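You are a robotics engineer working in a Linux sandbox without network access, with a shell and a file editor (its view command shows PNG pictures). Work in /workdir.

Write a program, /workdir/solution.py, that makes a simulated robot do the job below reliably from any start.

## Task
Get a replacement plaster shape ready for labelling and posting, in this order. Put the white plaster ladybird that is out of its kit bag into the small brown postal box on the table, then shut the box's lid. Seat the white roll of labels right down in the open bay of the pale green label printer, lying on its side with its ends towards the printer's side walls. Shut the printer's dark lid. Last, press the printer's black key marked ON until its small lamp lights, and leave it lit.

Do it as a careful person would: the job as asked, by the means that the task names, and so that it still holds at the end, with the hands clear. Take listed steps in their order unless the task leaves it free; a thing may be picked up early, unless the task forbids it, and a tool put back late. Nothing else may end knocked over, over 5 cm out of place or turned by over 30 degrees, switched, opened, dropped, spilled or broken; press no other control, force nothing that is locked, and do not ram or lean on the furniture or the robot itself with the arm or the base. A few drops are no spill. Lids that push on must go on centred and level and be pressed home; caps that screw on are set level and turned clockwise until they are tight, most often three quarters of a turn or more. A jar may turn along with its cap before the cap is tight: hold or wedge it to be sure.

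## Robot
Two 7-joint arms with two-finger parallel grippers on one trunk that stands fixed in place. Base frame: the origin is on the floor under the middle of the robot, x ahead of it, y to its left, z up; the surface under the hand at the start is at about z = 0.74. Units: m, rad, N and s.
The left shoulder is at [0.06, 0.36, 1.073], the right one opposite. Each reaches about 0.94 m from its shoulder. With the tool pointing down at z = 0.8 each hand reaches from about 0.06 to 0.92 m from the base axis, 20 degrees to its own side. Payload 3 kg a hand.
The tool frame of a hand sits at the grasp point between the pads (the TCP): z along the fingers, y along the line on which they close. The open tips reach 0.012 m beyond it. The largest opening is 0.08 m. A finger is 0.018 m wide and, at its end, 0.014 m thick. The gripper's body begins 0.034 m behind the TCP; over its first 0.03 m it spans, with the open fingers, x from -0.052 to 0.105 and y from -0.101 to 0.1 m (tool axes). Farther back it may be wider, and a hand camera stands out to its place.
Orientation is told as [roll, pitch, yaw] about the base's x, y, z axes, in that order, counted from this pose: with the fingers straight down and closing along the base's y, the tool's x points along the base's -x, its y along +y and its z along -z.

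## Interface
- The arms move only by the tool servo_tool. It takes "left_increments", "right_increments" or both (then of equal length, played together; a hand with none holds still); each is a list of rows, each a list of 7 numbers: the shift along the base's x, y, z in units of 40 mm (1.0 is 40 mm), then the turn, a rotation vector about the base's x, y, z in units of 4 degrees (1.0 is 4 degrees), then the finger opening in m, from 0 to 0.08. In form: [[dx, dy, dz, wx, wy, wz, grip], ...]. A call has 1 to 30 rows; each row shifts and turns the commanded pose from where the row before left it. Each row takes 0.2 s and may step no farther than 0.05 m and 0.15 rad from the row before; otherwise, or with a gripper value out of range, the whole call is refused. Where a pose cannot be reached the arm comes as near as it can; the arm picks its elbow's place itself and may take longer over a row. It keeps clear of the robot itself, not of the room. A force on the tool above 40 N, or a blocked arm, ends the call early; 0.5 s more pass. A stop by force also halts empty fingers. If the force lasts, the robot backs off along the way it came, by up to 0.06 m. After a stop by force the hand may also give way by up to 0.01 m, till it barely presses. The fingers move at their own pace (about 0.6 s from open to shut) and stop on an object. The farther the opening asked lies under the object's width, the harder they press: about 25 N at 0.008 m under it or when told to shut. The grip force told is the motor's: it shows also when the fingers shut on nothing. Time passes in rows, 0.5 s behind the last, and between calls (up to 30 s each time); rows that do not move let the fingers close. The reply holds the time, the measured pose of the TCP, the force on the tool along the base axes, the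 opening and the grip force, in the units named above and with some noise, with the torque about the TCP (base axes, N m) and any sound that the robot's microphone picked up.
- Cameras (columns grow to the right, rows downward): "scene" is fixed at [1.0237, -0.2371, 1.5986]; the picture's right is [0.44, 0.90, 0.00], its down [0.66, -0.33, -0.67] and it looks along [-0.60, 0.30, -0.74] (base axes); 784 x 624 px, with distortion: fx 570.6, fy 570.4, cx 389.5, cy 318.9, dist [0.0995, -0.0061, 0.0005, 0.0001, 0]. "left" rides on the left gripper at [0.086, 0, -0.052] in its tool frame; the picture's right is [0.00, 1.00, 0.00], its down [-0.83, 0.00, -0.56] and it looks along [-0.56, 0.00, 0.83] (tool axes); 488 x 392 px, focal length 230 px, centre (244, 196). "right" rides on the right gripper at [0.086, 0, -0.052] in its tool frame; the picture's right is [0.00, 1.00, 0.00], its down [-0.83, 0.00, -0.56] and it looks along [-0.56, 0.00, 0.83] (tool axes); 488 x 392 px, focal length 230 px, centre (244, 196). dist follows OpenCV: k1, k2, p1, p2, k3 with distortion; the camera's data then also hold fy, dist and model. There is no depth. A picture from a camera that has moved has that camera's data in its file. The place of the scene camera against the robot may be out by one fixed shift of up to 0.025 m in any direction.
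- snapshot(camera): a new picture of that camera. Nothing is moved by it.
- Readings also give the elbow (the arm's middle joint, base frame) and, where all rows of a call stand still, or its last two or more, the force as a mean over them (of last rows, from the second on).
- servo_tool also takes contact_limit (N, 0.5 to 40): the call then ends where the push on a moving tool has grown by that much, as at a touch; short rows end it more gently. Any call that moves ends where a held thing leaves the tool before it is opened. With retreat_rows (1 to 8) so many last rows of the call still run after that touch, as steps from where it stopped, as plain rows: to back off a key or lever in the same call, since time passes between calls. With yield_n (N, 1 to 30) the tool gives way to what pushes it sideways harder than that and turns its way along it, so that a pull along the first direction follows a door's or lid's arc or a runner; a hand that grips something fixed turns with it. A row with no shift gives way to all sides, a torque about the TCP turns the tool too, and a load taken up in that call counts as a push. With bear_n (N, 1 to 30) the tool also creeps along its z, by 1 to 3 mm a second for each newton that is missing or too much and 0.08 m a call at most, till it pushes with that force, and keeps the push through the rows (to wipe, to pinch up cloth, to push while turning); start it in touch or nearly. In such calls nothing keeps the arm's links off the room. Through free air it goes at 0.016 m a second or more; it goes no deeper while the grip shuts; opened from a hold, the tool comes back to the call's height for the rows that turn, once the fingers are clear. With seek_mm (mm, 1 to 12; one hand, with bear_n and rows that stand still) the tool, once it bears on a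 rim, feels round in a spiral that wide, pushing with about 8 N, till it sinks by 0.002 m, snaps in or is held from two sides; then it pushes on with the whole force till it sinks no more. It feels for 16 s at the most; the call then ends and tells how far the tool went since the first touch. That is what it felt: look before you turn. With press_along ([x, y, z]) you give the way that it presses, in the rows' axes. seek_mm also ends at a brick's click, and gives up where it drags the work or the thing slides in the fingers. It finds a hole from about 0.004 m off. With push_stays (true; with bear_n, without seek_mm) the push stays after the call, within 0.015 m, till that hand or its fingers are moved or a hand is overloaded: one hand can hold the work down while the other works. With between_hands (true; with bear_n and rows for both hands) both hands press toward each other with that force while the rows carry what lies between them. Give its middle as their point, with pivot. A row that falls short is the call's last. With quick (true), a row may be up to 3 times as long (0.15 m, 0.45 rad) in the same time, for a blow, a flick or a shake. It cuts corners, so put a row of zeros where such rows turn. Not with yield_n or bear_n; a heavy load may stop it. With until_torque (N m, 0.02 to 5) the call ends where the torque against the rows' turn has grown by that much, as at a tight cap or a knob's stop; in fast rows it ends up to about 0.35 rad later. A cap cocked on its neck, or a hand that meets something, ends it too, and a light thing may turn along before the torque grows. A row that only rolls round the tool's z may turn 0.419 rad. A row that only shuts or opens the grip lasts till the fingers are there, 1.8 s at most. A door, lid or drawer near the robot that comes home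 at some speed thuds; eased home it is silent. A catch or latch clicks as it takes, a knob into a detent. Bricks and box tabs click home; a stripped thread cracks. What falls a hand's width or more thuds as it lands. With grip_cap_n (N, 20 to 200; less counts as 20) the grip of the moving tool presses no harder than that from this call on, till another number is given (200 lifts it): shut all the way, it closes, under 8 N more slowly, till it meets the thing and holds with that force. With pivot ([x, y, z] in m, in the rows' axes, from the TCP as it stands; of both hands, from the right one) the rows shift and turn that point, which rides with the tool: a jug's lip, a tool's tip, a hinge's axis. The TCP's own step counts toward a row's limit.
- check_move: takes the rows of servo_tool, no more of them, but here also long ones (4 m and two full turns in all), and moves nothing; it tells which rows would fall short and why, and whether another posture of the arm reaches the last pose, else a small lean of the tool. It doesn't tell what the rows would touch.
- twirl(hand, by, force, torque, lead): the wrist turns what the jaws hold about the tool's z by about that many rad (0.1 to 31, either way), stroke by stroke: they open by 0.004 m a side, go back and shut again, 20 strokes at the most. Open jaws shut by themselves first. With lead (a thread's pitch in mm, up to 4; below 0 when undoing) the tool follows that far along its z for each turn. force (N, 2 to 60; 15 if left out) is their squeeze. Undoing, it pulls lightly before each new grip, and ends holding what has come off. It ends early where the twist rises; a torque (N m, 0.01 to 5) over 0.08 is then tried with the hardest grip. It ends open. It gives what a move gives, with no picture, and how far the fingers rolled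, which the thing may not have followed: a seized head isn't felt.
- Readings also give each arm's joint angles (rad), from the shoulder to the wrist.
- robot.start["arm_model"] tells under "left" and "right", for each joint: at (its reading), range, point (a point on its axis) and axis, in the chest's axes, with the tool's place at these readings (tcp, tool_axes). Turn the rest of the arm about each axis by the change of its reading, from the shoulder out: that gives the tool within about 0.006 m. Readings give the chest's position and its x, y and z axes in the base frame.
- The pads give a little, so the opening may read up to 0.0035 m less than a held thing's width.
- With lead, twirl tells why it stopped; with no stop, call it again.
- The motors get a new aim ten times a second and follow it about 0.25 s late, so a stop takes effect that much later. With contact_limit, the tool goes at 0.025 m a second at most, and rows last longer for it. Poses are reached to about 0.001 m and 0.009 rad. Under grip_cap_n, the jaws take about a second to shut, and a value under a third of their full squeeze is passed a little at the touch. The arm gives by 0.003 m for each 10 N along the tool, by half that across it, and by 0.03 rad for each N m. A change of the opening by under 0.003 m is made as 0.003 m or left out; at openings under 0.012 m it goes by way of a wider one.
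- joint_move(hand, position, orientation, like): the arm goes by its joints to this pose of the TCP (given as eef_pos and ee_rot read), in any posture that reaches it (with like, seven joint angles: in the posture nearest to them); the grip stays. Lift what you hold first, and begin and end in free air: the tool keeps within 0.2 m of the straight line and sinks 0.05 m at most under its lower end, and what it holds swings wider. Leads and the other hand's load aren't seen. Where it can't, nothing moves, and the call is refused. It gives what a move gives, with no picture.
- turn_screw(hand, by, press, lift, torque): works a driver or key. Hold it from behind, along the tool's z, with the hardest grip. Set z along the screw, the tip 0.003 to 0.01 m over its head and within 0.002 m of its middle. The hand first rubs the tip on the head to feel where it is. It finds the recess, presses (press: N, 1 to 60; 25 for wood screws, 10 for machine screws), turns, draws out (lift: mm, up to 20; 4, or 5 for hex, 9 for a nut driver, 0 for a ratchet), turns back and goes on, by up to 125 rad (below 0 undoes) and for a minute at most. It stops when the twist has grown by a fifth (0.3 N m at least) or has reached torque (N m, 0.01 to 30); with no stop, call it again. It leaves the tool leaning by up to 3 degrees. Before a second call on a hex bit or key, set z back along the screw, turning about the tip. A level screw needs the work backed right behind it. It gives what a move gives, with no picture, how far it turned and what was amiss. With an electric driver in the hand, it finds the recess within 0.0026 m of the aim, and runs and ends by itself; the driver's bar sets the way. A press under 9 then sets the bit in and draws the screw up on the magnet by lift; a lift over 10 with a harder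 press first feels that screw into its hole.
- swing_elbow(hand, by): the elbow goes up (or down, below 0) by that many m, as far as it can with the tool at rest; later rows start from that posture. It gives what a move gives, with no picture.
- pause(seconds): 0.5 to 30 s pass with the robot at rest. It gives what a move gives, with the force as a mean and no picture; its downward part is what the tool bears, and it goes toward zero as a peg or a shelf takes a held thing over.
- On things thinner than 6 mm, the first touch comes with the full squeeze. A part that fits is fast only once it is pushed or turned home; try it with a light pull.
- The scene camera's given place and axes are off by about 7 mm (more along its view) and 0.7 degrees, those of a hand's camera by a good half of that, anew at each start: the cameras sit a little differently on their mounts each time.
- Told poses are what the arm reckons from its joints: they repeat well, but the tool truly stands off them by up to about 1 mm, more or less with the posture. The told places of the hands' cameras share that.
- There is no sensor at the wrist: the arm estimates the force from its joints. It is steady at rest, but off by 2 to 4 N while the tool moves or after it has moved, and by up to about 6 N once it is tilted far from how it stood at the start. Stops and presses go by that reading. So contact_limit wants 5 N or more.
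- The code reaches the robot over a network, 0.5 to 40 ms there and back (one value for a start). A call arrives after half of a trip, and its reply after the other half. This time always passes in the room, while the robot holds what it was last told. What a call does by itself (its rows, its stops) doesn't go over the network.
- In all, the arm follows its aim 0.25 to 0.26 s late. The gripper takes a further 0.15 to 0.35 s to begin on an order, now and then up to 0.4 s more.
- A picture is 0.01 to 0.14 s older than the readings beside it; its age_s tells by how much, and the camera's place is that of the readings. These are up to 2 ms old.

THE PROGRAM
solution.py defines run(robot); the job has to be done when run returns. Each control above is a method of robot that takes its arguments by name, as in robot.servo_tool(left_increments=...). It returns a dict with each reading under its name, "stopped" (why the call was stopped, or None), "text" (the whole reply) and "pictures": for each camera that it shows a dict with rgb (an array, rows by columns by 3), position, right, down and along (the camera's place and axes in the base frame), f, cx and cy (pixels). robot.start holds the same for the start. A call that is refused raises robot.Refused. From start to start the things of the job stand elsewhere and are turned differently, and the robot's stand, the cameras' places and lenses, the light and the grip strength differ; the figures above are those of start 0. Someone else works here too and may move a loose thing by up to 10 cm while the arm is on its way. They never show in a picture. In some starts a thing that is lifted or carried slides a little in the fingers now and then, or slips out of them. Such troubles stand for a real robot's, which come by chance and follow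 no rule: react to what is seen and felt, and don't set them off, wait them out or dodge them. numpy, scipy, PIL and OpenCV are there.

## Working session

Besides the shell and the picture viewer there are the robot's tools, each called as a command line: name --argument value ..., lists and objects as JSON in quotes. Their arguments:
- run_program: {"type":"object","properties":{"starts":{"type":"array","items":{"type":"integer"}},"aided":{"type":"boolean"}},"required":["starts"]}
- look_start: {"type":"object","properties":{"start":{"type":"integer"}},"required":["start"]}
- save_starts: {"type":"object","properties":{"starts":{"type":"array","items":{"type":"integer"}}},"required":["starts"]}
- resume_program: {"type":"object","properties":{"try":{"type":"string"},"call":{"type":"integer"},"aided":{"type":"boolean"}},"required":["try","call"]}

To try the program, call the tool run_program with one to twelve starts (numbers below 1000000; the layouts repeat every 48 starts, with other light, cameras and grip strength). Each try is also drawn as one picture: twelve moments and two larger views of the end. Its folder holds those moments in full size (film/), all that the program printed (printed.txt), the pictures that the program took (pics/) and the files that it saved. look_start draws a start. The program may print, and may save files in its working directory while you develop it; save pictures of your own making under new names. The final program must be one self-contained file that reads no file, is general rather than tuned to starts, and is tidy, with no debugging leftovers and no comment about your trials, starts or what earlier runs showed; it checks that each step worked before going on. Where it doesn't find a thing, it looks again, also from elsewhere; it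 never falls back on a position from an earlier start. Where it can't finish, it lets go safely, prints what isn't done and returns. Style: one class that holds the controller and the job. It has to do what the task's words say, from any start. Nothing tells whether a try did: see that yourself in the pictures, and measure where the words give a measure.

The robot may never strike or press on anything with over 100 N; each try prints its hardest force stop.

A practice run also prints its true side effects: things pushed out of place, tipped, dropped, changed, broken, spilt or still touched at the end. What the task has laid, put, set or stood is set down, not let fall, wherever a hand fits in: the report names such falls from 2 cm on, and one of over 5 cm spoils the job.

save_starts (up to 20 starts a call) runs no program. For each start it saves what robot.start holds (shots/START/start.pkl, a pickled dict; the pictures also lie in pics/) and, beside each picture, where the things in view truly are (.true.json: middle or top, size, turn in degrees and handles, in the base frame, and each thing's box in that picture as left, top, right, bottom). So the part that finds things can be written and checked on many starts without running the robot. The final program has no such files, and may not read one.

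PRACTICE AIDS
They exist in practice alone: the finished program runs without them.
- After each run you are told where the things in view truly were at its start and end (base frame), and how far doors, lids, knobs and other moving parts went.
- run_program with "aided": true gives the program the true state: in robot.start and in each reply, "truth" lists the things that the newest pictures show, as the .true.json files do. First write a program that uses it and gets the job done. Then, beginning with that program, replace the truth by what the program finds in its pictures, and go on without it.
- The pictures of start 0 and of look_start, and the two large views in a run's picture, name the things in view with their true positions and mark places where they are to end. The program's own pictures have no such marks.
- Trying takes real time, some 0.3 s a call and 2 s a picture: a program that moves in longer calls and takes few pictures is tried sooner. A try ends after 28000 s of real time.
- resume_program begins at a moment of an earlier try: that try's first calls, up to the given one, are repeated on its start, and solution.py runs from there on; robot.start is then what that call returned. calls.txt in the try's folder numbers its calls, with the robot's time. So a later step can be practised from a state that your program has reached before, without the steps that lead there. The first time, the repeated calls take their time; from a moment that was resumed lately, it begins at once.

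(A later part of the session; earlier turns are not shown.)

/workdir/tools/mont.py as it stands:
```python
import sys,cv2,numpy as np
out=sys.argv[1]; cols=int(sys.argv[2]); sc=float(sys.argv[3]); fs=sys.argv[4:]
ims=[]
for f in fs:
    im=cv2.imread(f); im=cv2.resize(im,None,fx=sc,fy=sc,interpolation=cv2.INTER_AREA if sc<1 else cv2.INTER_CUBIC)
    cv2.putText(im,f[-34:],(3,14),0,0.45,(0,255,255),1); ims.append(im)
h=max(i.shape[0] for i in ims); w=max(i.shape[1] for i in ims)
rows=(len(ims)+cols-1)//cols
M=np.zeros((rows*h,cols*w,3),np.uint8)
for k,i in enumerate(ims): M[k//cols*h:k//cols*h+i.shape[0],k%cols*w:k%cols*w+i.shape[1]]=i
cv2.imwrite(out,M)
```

View /workdir/v/m.png

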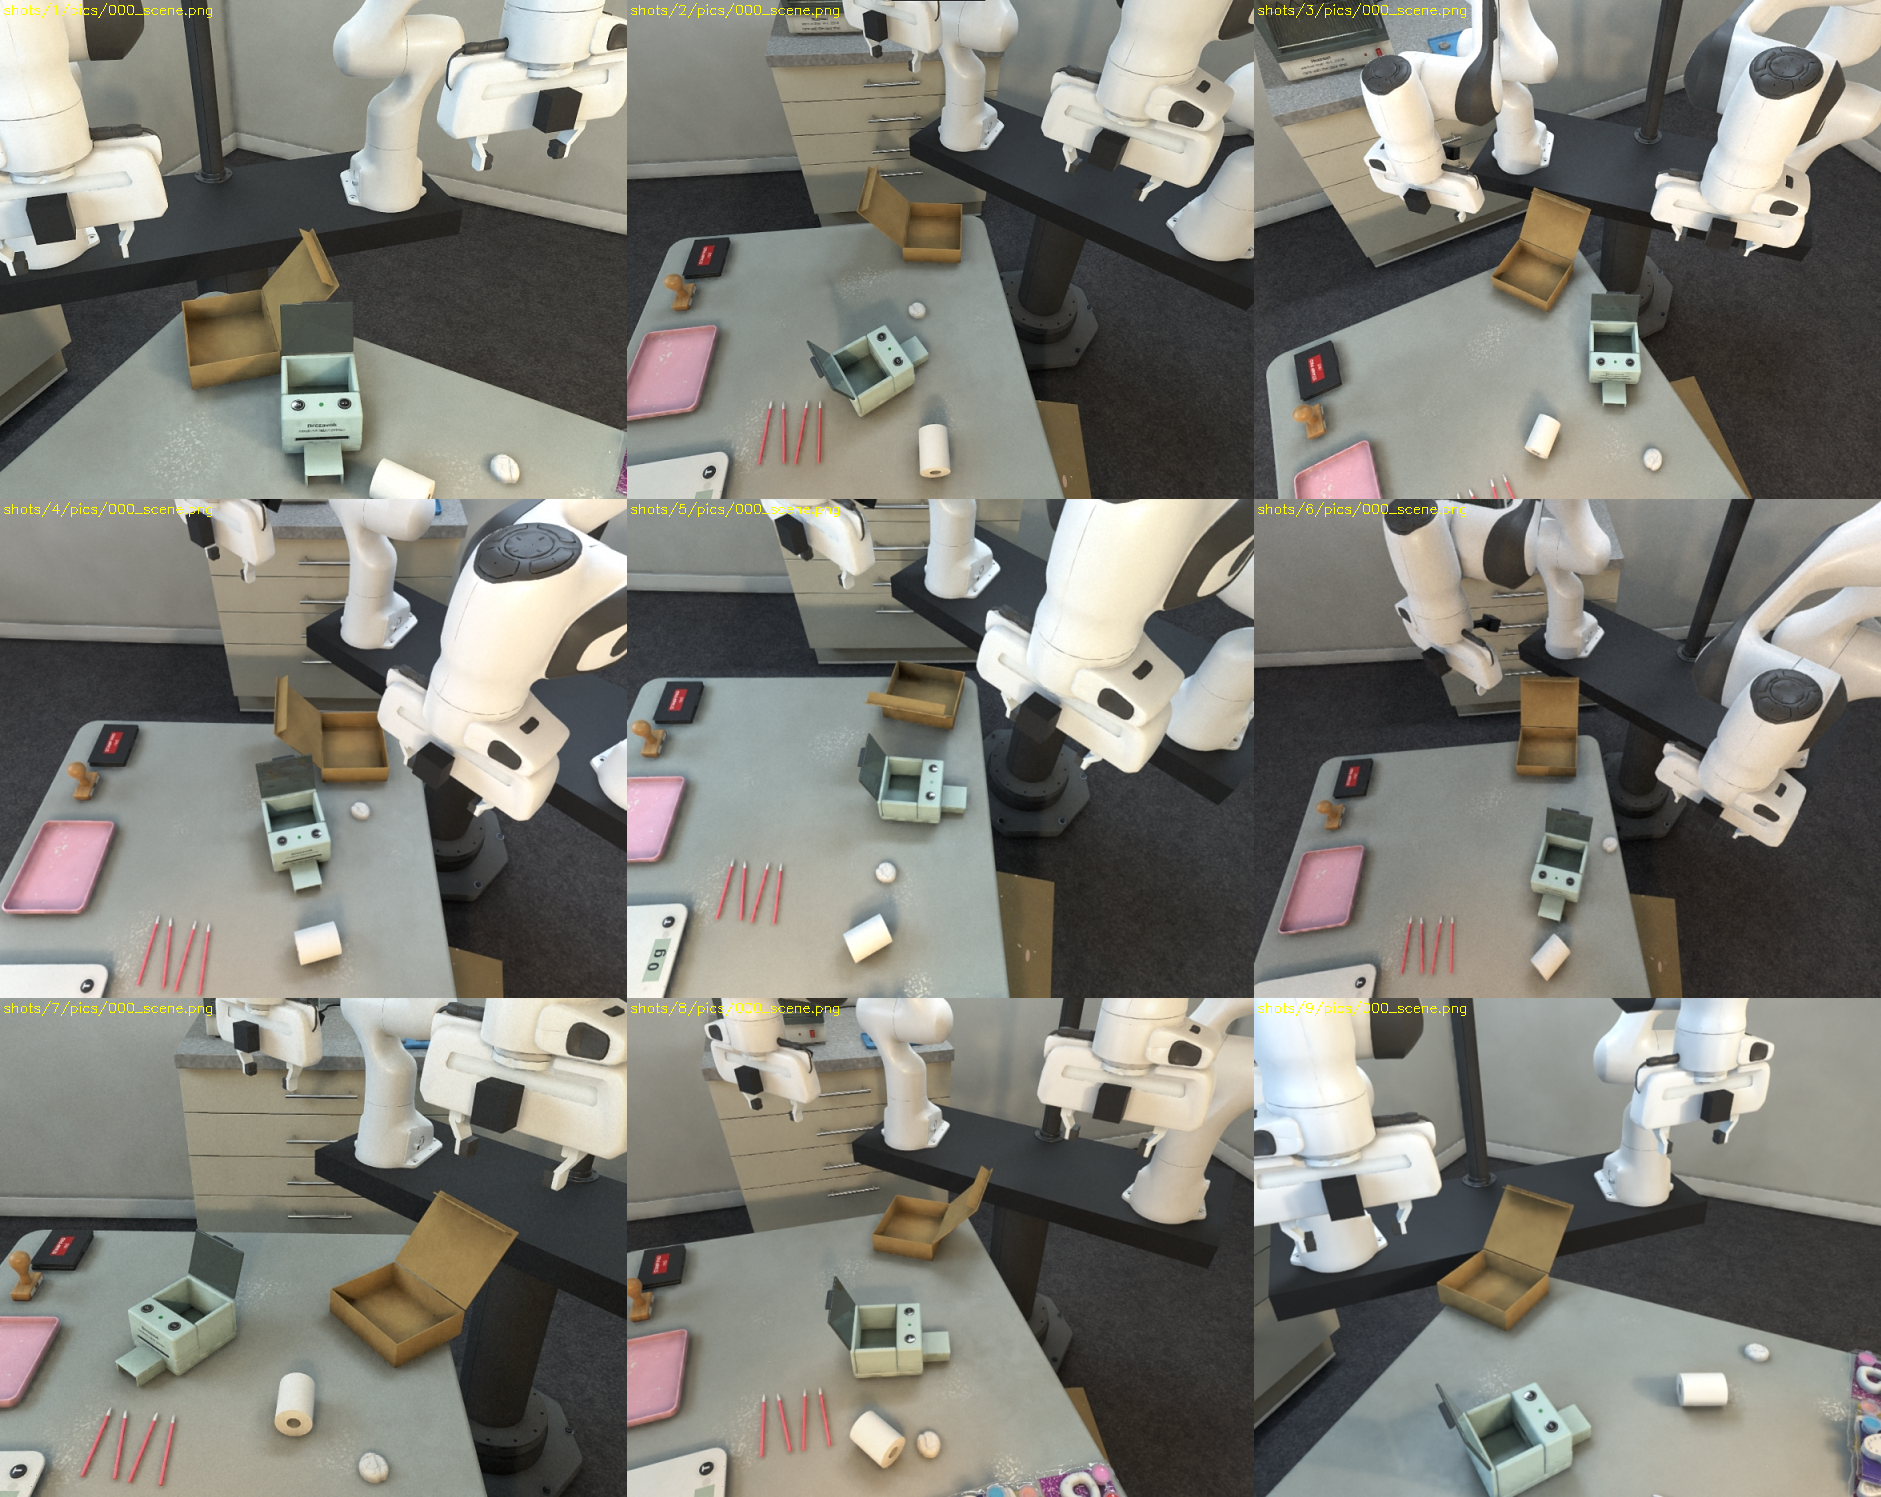

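View /workdir/v/m2.png

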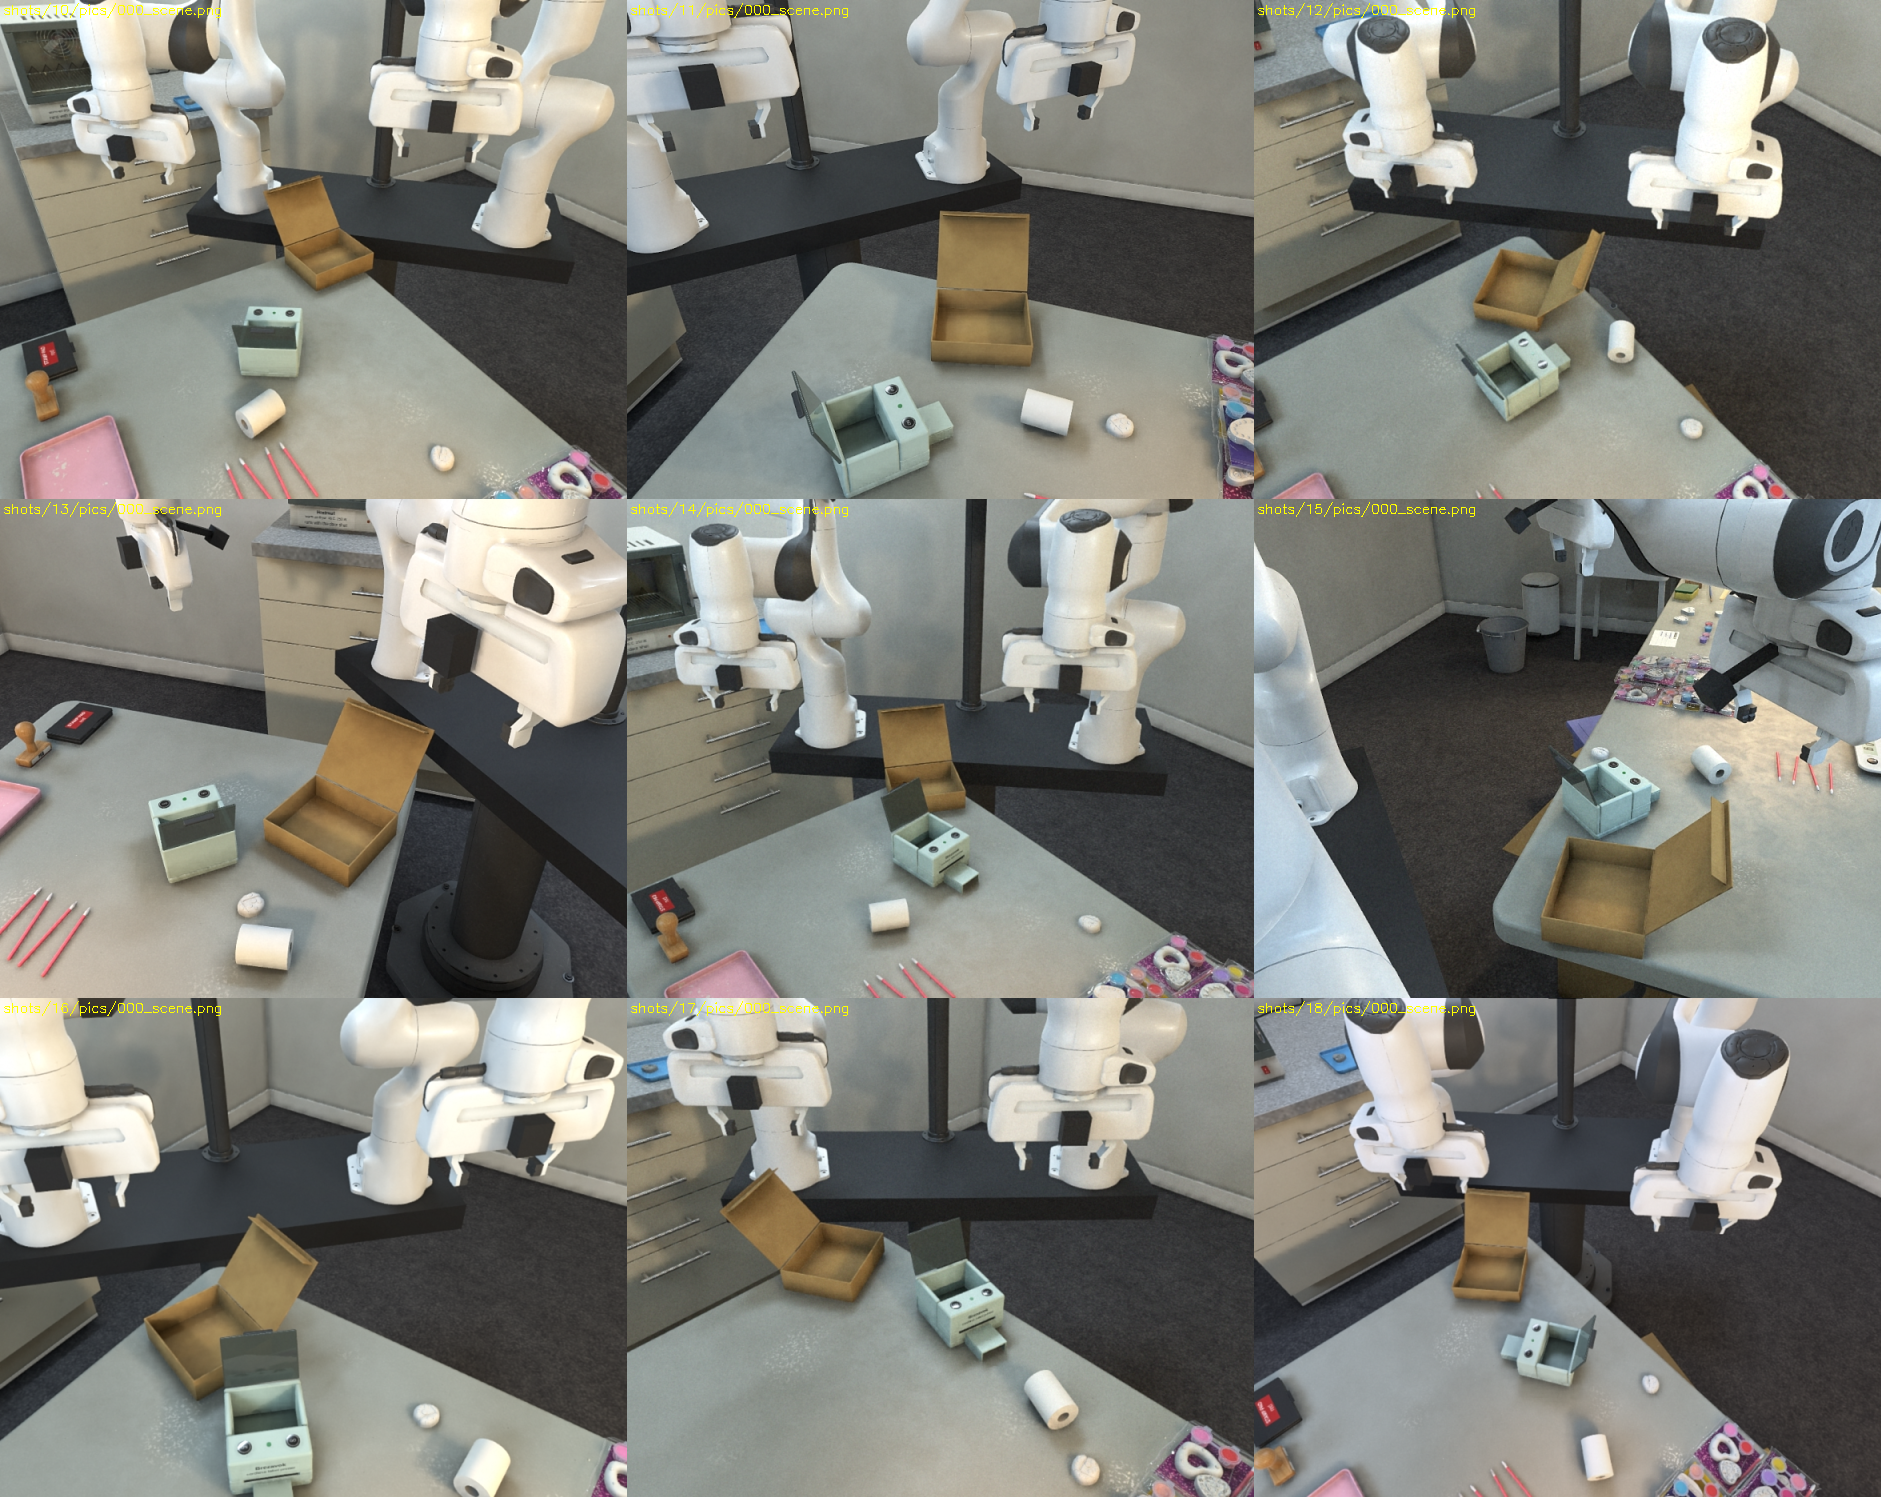

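```bash
cd /workdir; python3 tools/mont.py v/m.png 4 0.62 shots/{19,20,21,22,23,24,25,26,27,28,29,30,31,32,33,34}/pics/000_scene.png; python3 tools/mont.py v/m2.png 4 0.62 shots/{35,36,37,38,39,40,41,42,43,44,45,46,47}/pics/000_scene.png
```

```text
(no output)
```

View /workdir/v/m.png

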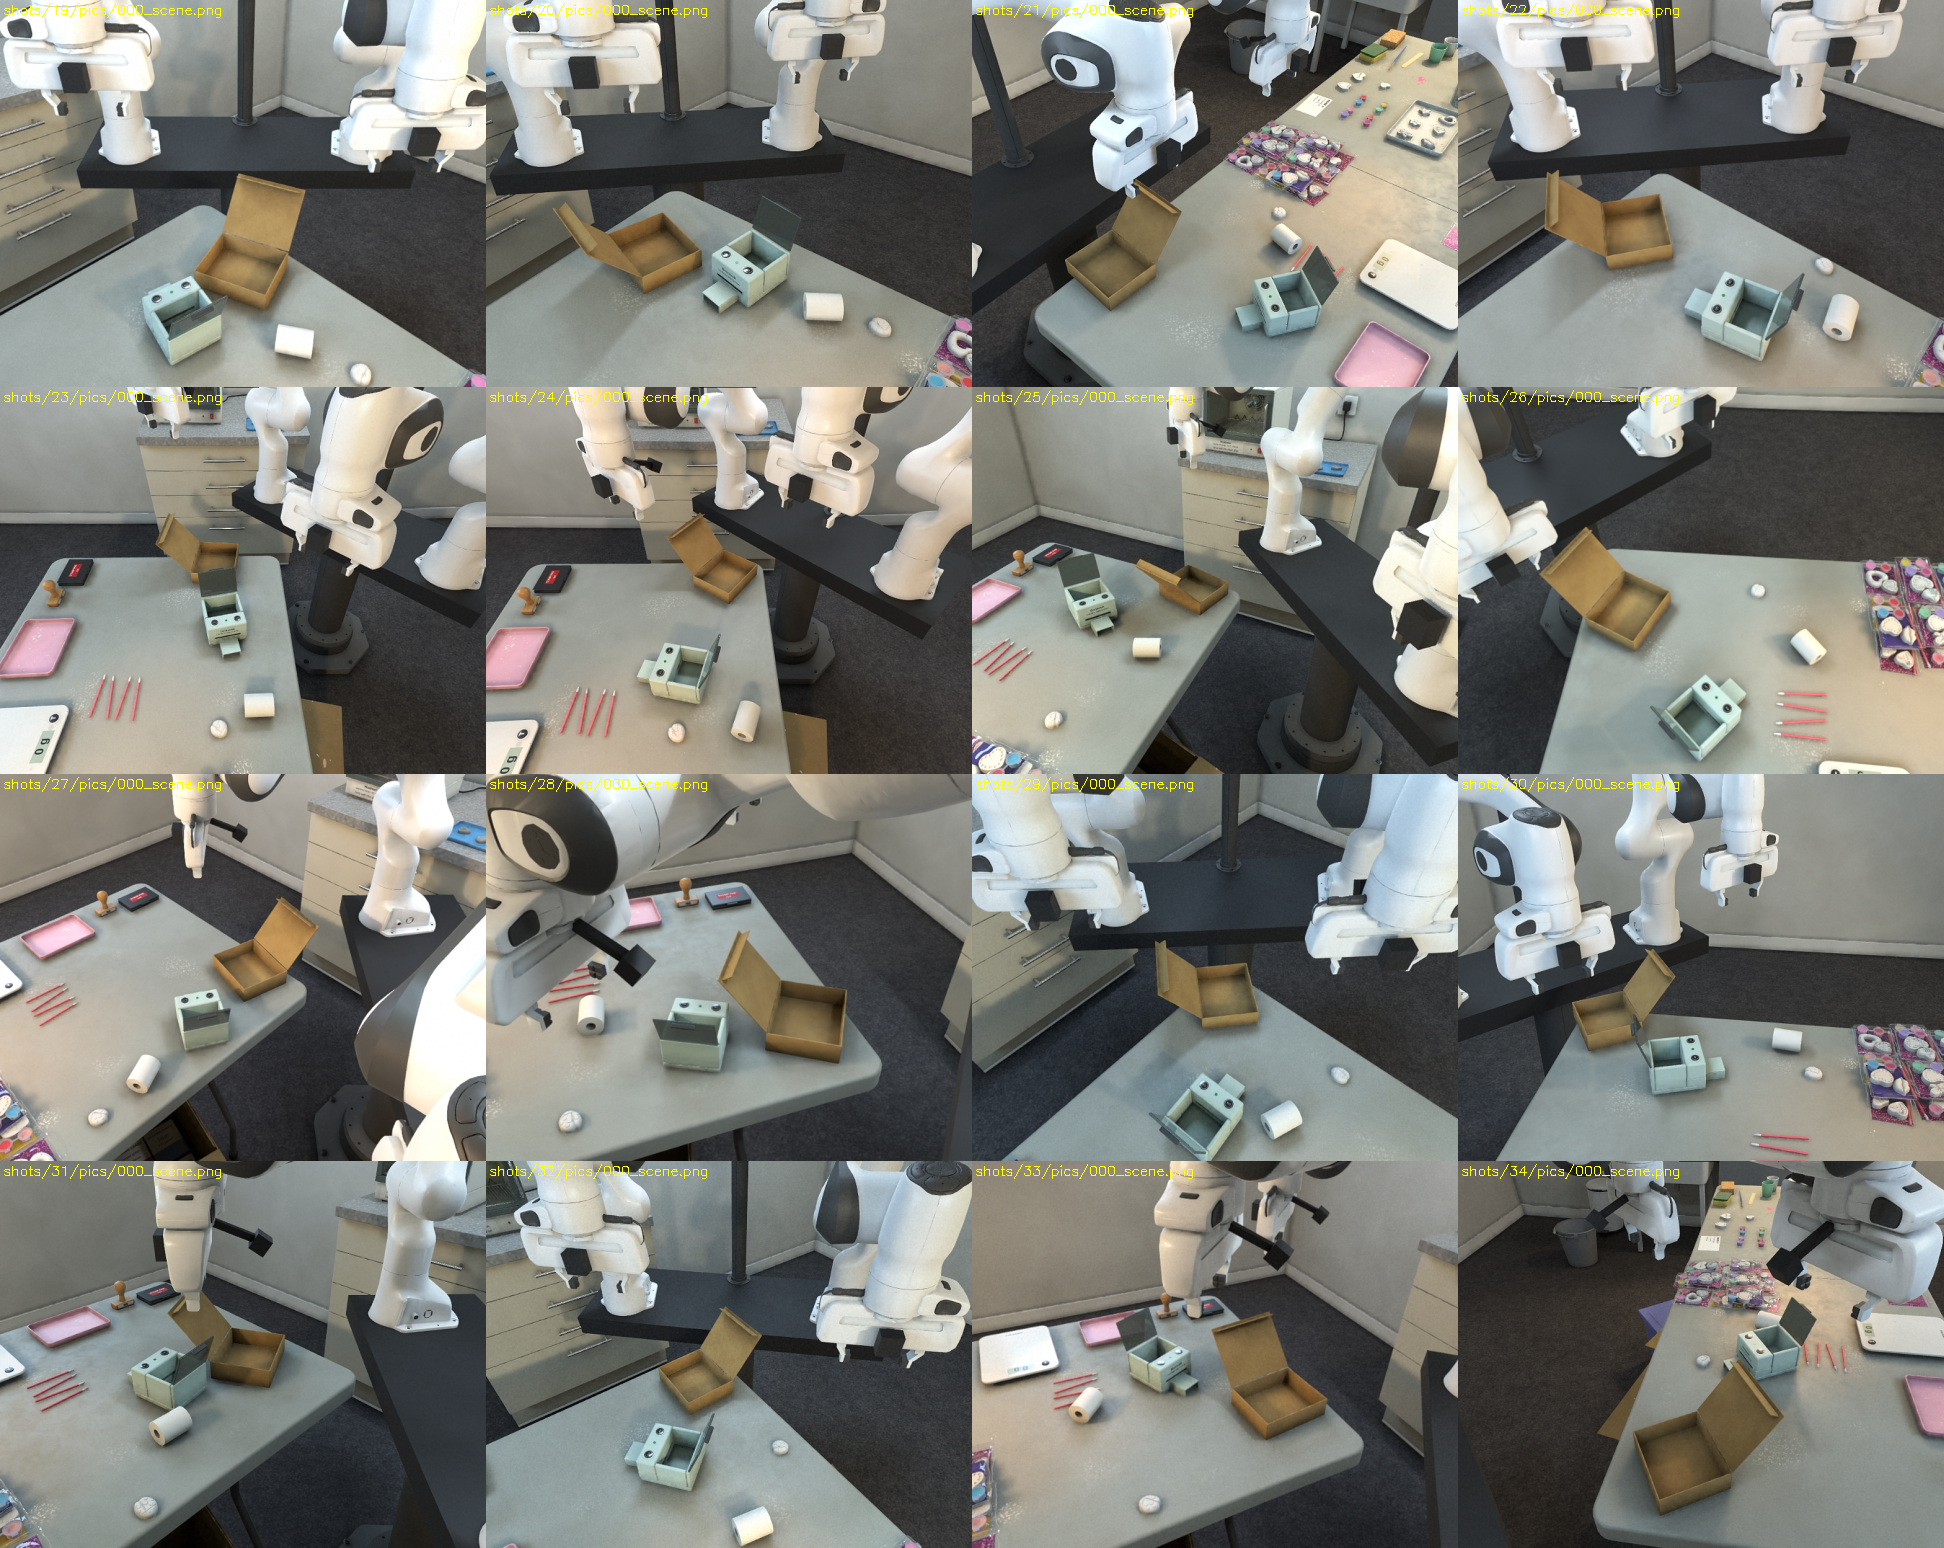

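View /workdir/v/m2.png

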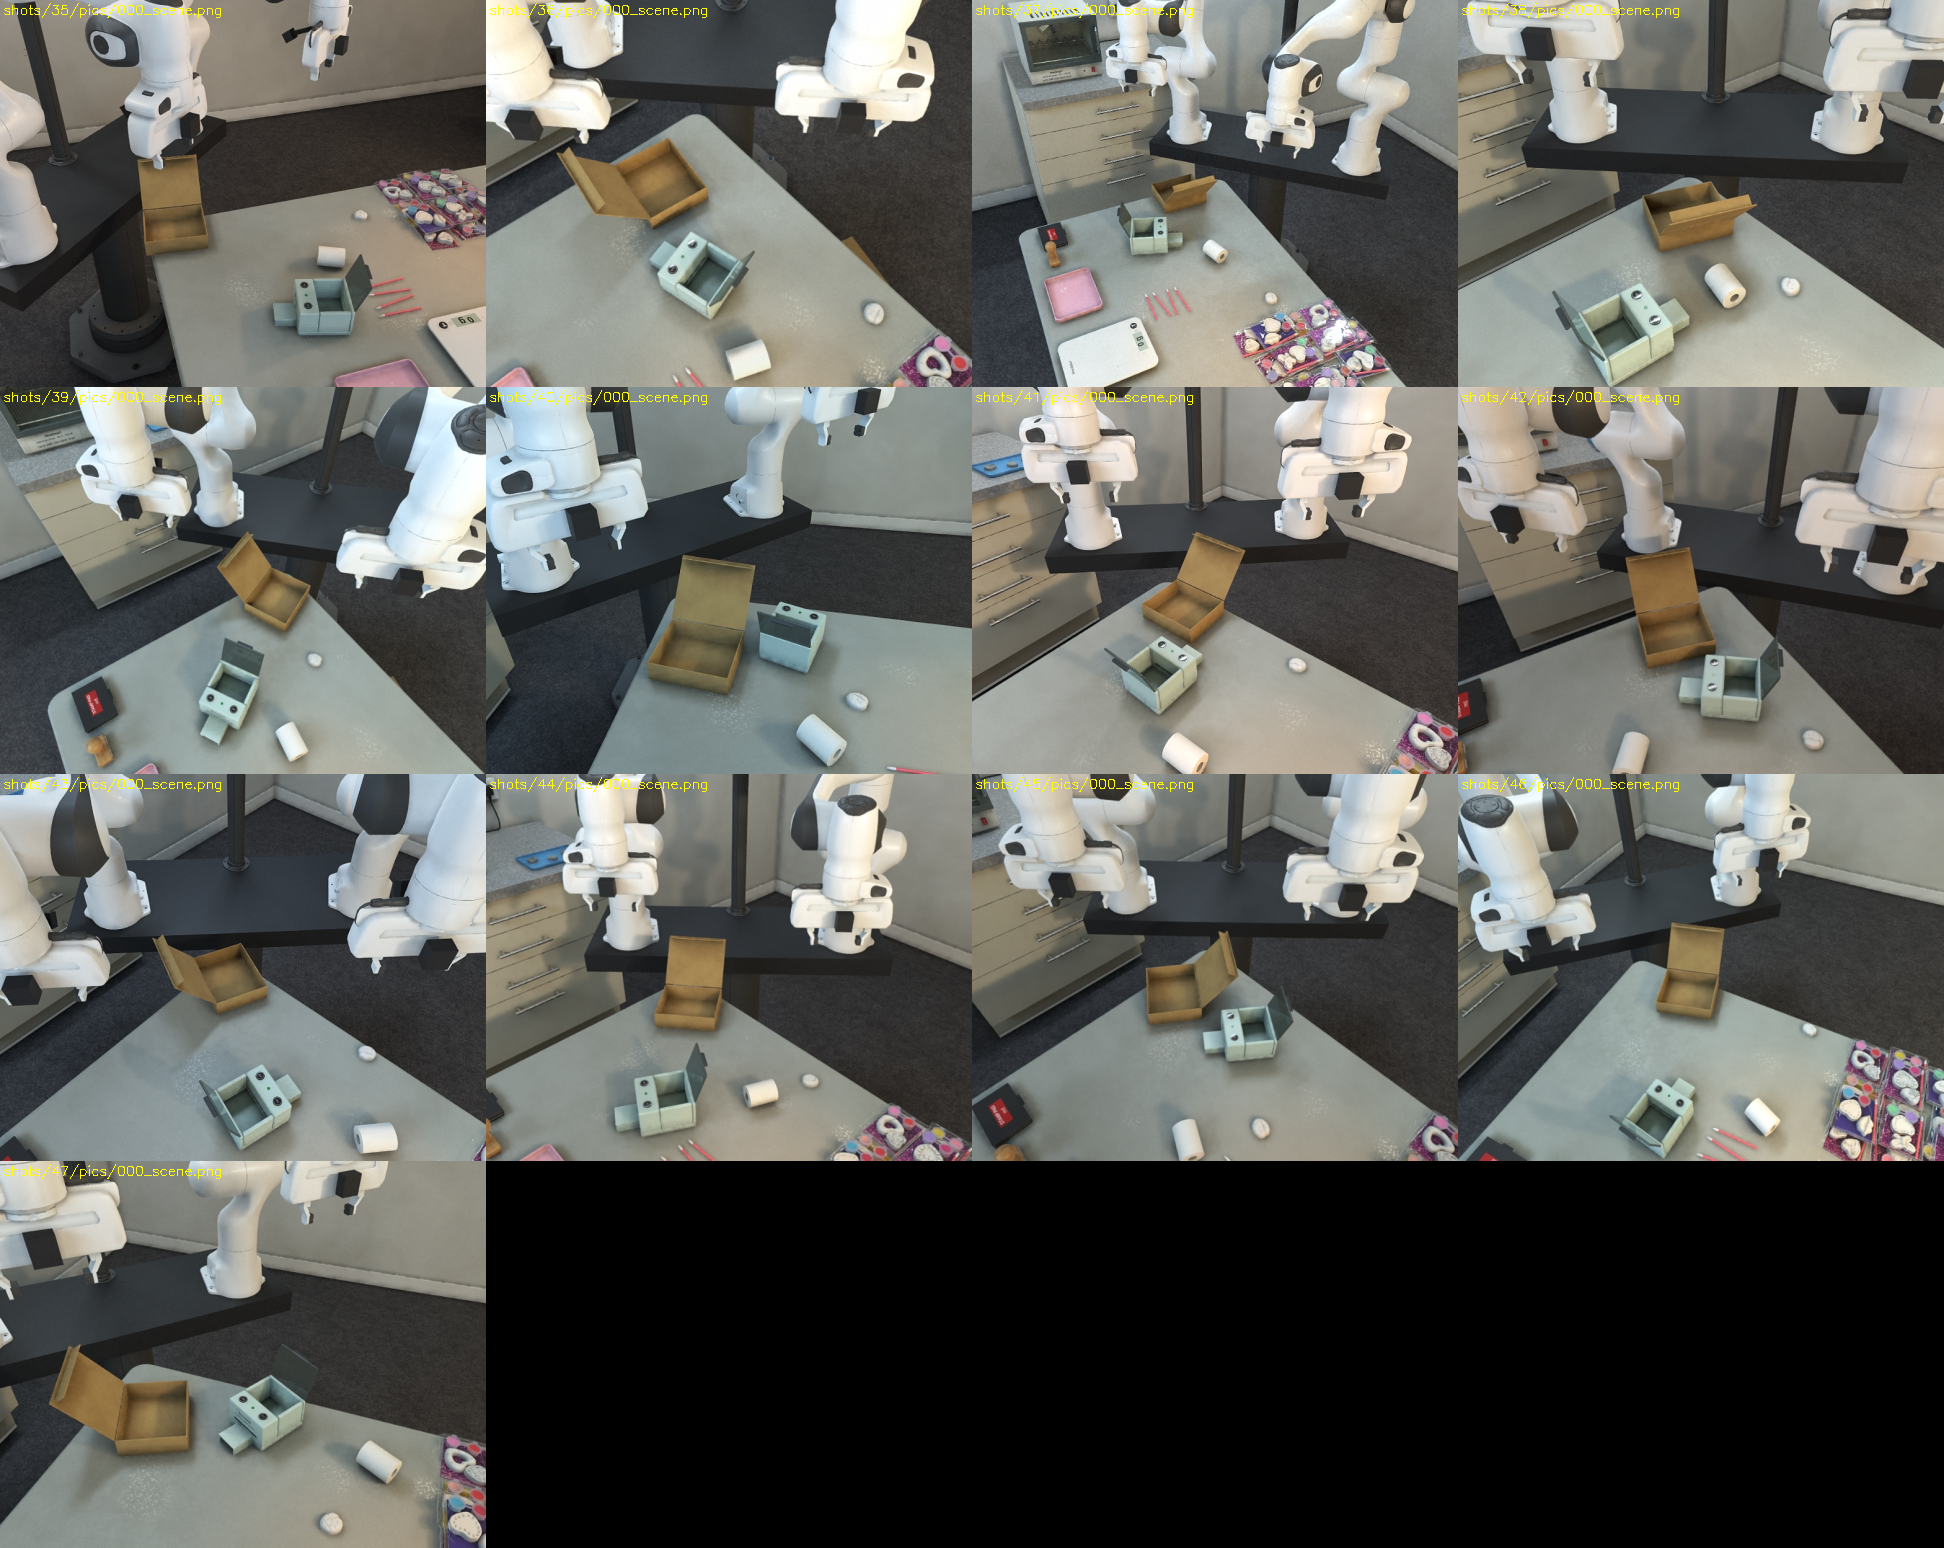

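```bash
cd /workdir; cat > tools/crop.py <<'E'
import sys,cv2,numpy as np,json
name=sys.argv[1]; cam=sys.argv[2]; R=int(sys.argv[3]); ims=[]
for s in sys.argv[4:]:
    im=cv2.imread(f'shots/{s}/pics/000_{cam}.png')
    T=[t for t in json.load(open(f'shots/{s}/pics/000_{cam}.true.json'))['things'] if t['name']==name]
    if not T: continue
    b=T[0]['box']; c=((b[0]+b[2])/2,(b[1]+b[3])/2+(30 if 'lid' in name else -10))
    p=cv2.getRectSubPix(im,(2*R,2*R),c); p=cv2.resize(p,(600,600),interpolation=cv2.INTER_CUBIC)
    cv2.putText(p,s,(3,14),0,0.5,(0,255,255),1); ims.append(p)
while len(ims)%3: ims.append(ims[0]*0)
cv2.imwrite('v/c.png',np.vstack([np.hstack(ims[i:i+3]) for i in range(0,len(ims),3)]))
E
python3 tools/crop.py 'label printer' scene 90 1 7 11 13 16 22; cp v/c.png v/c1.png;  python3 tools/crop.py 'postal box lid' scene 150 15 28 47 13 11 38
```

```text
(no output)
```

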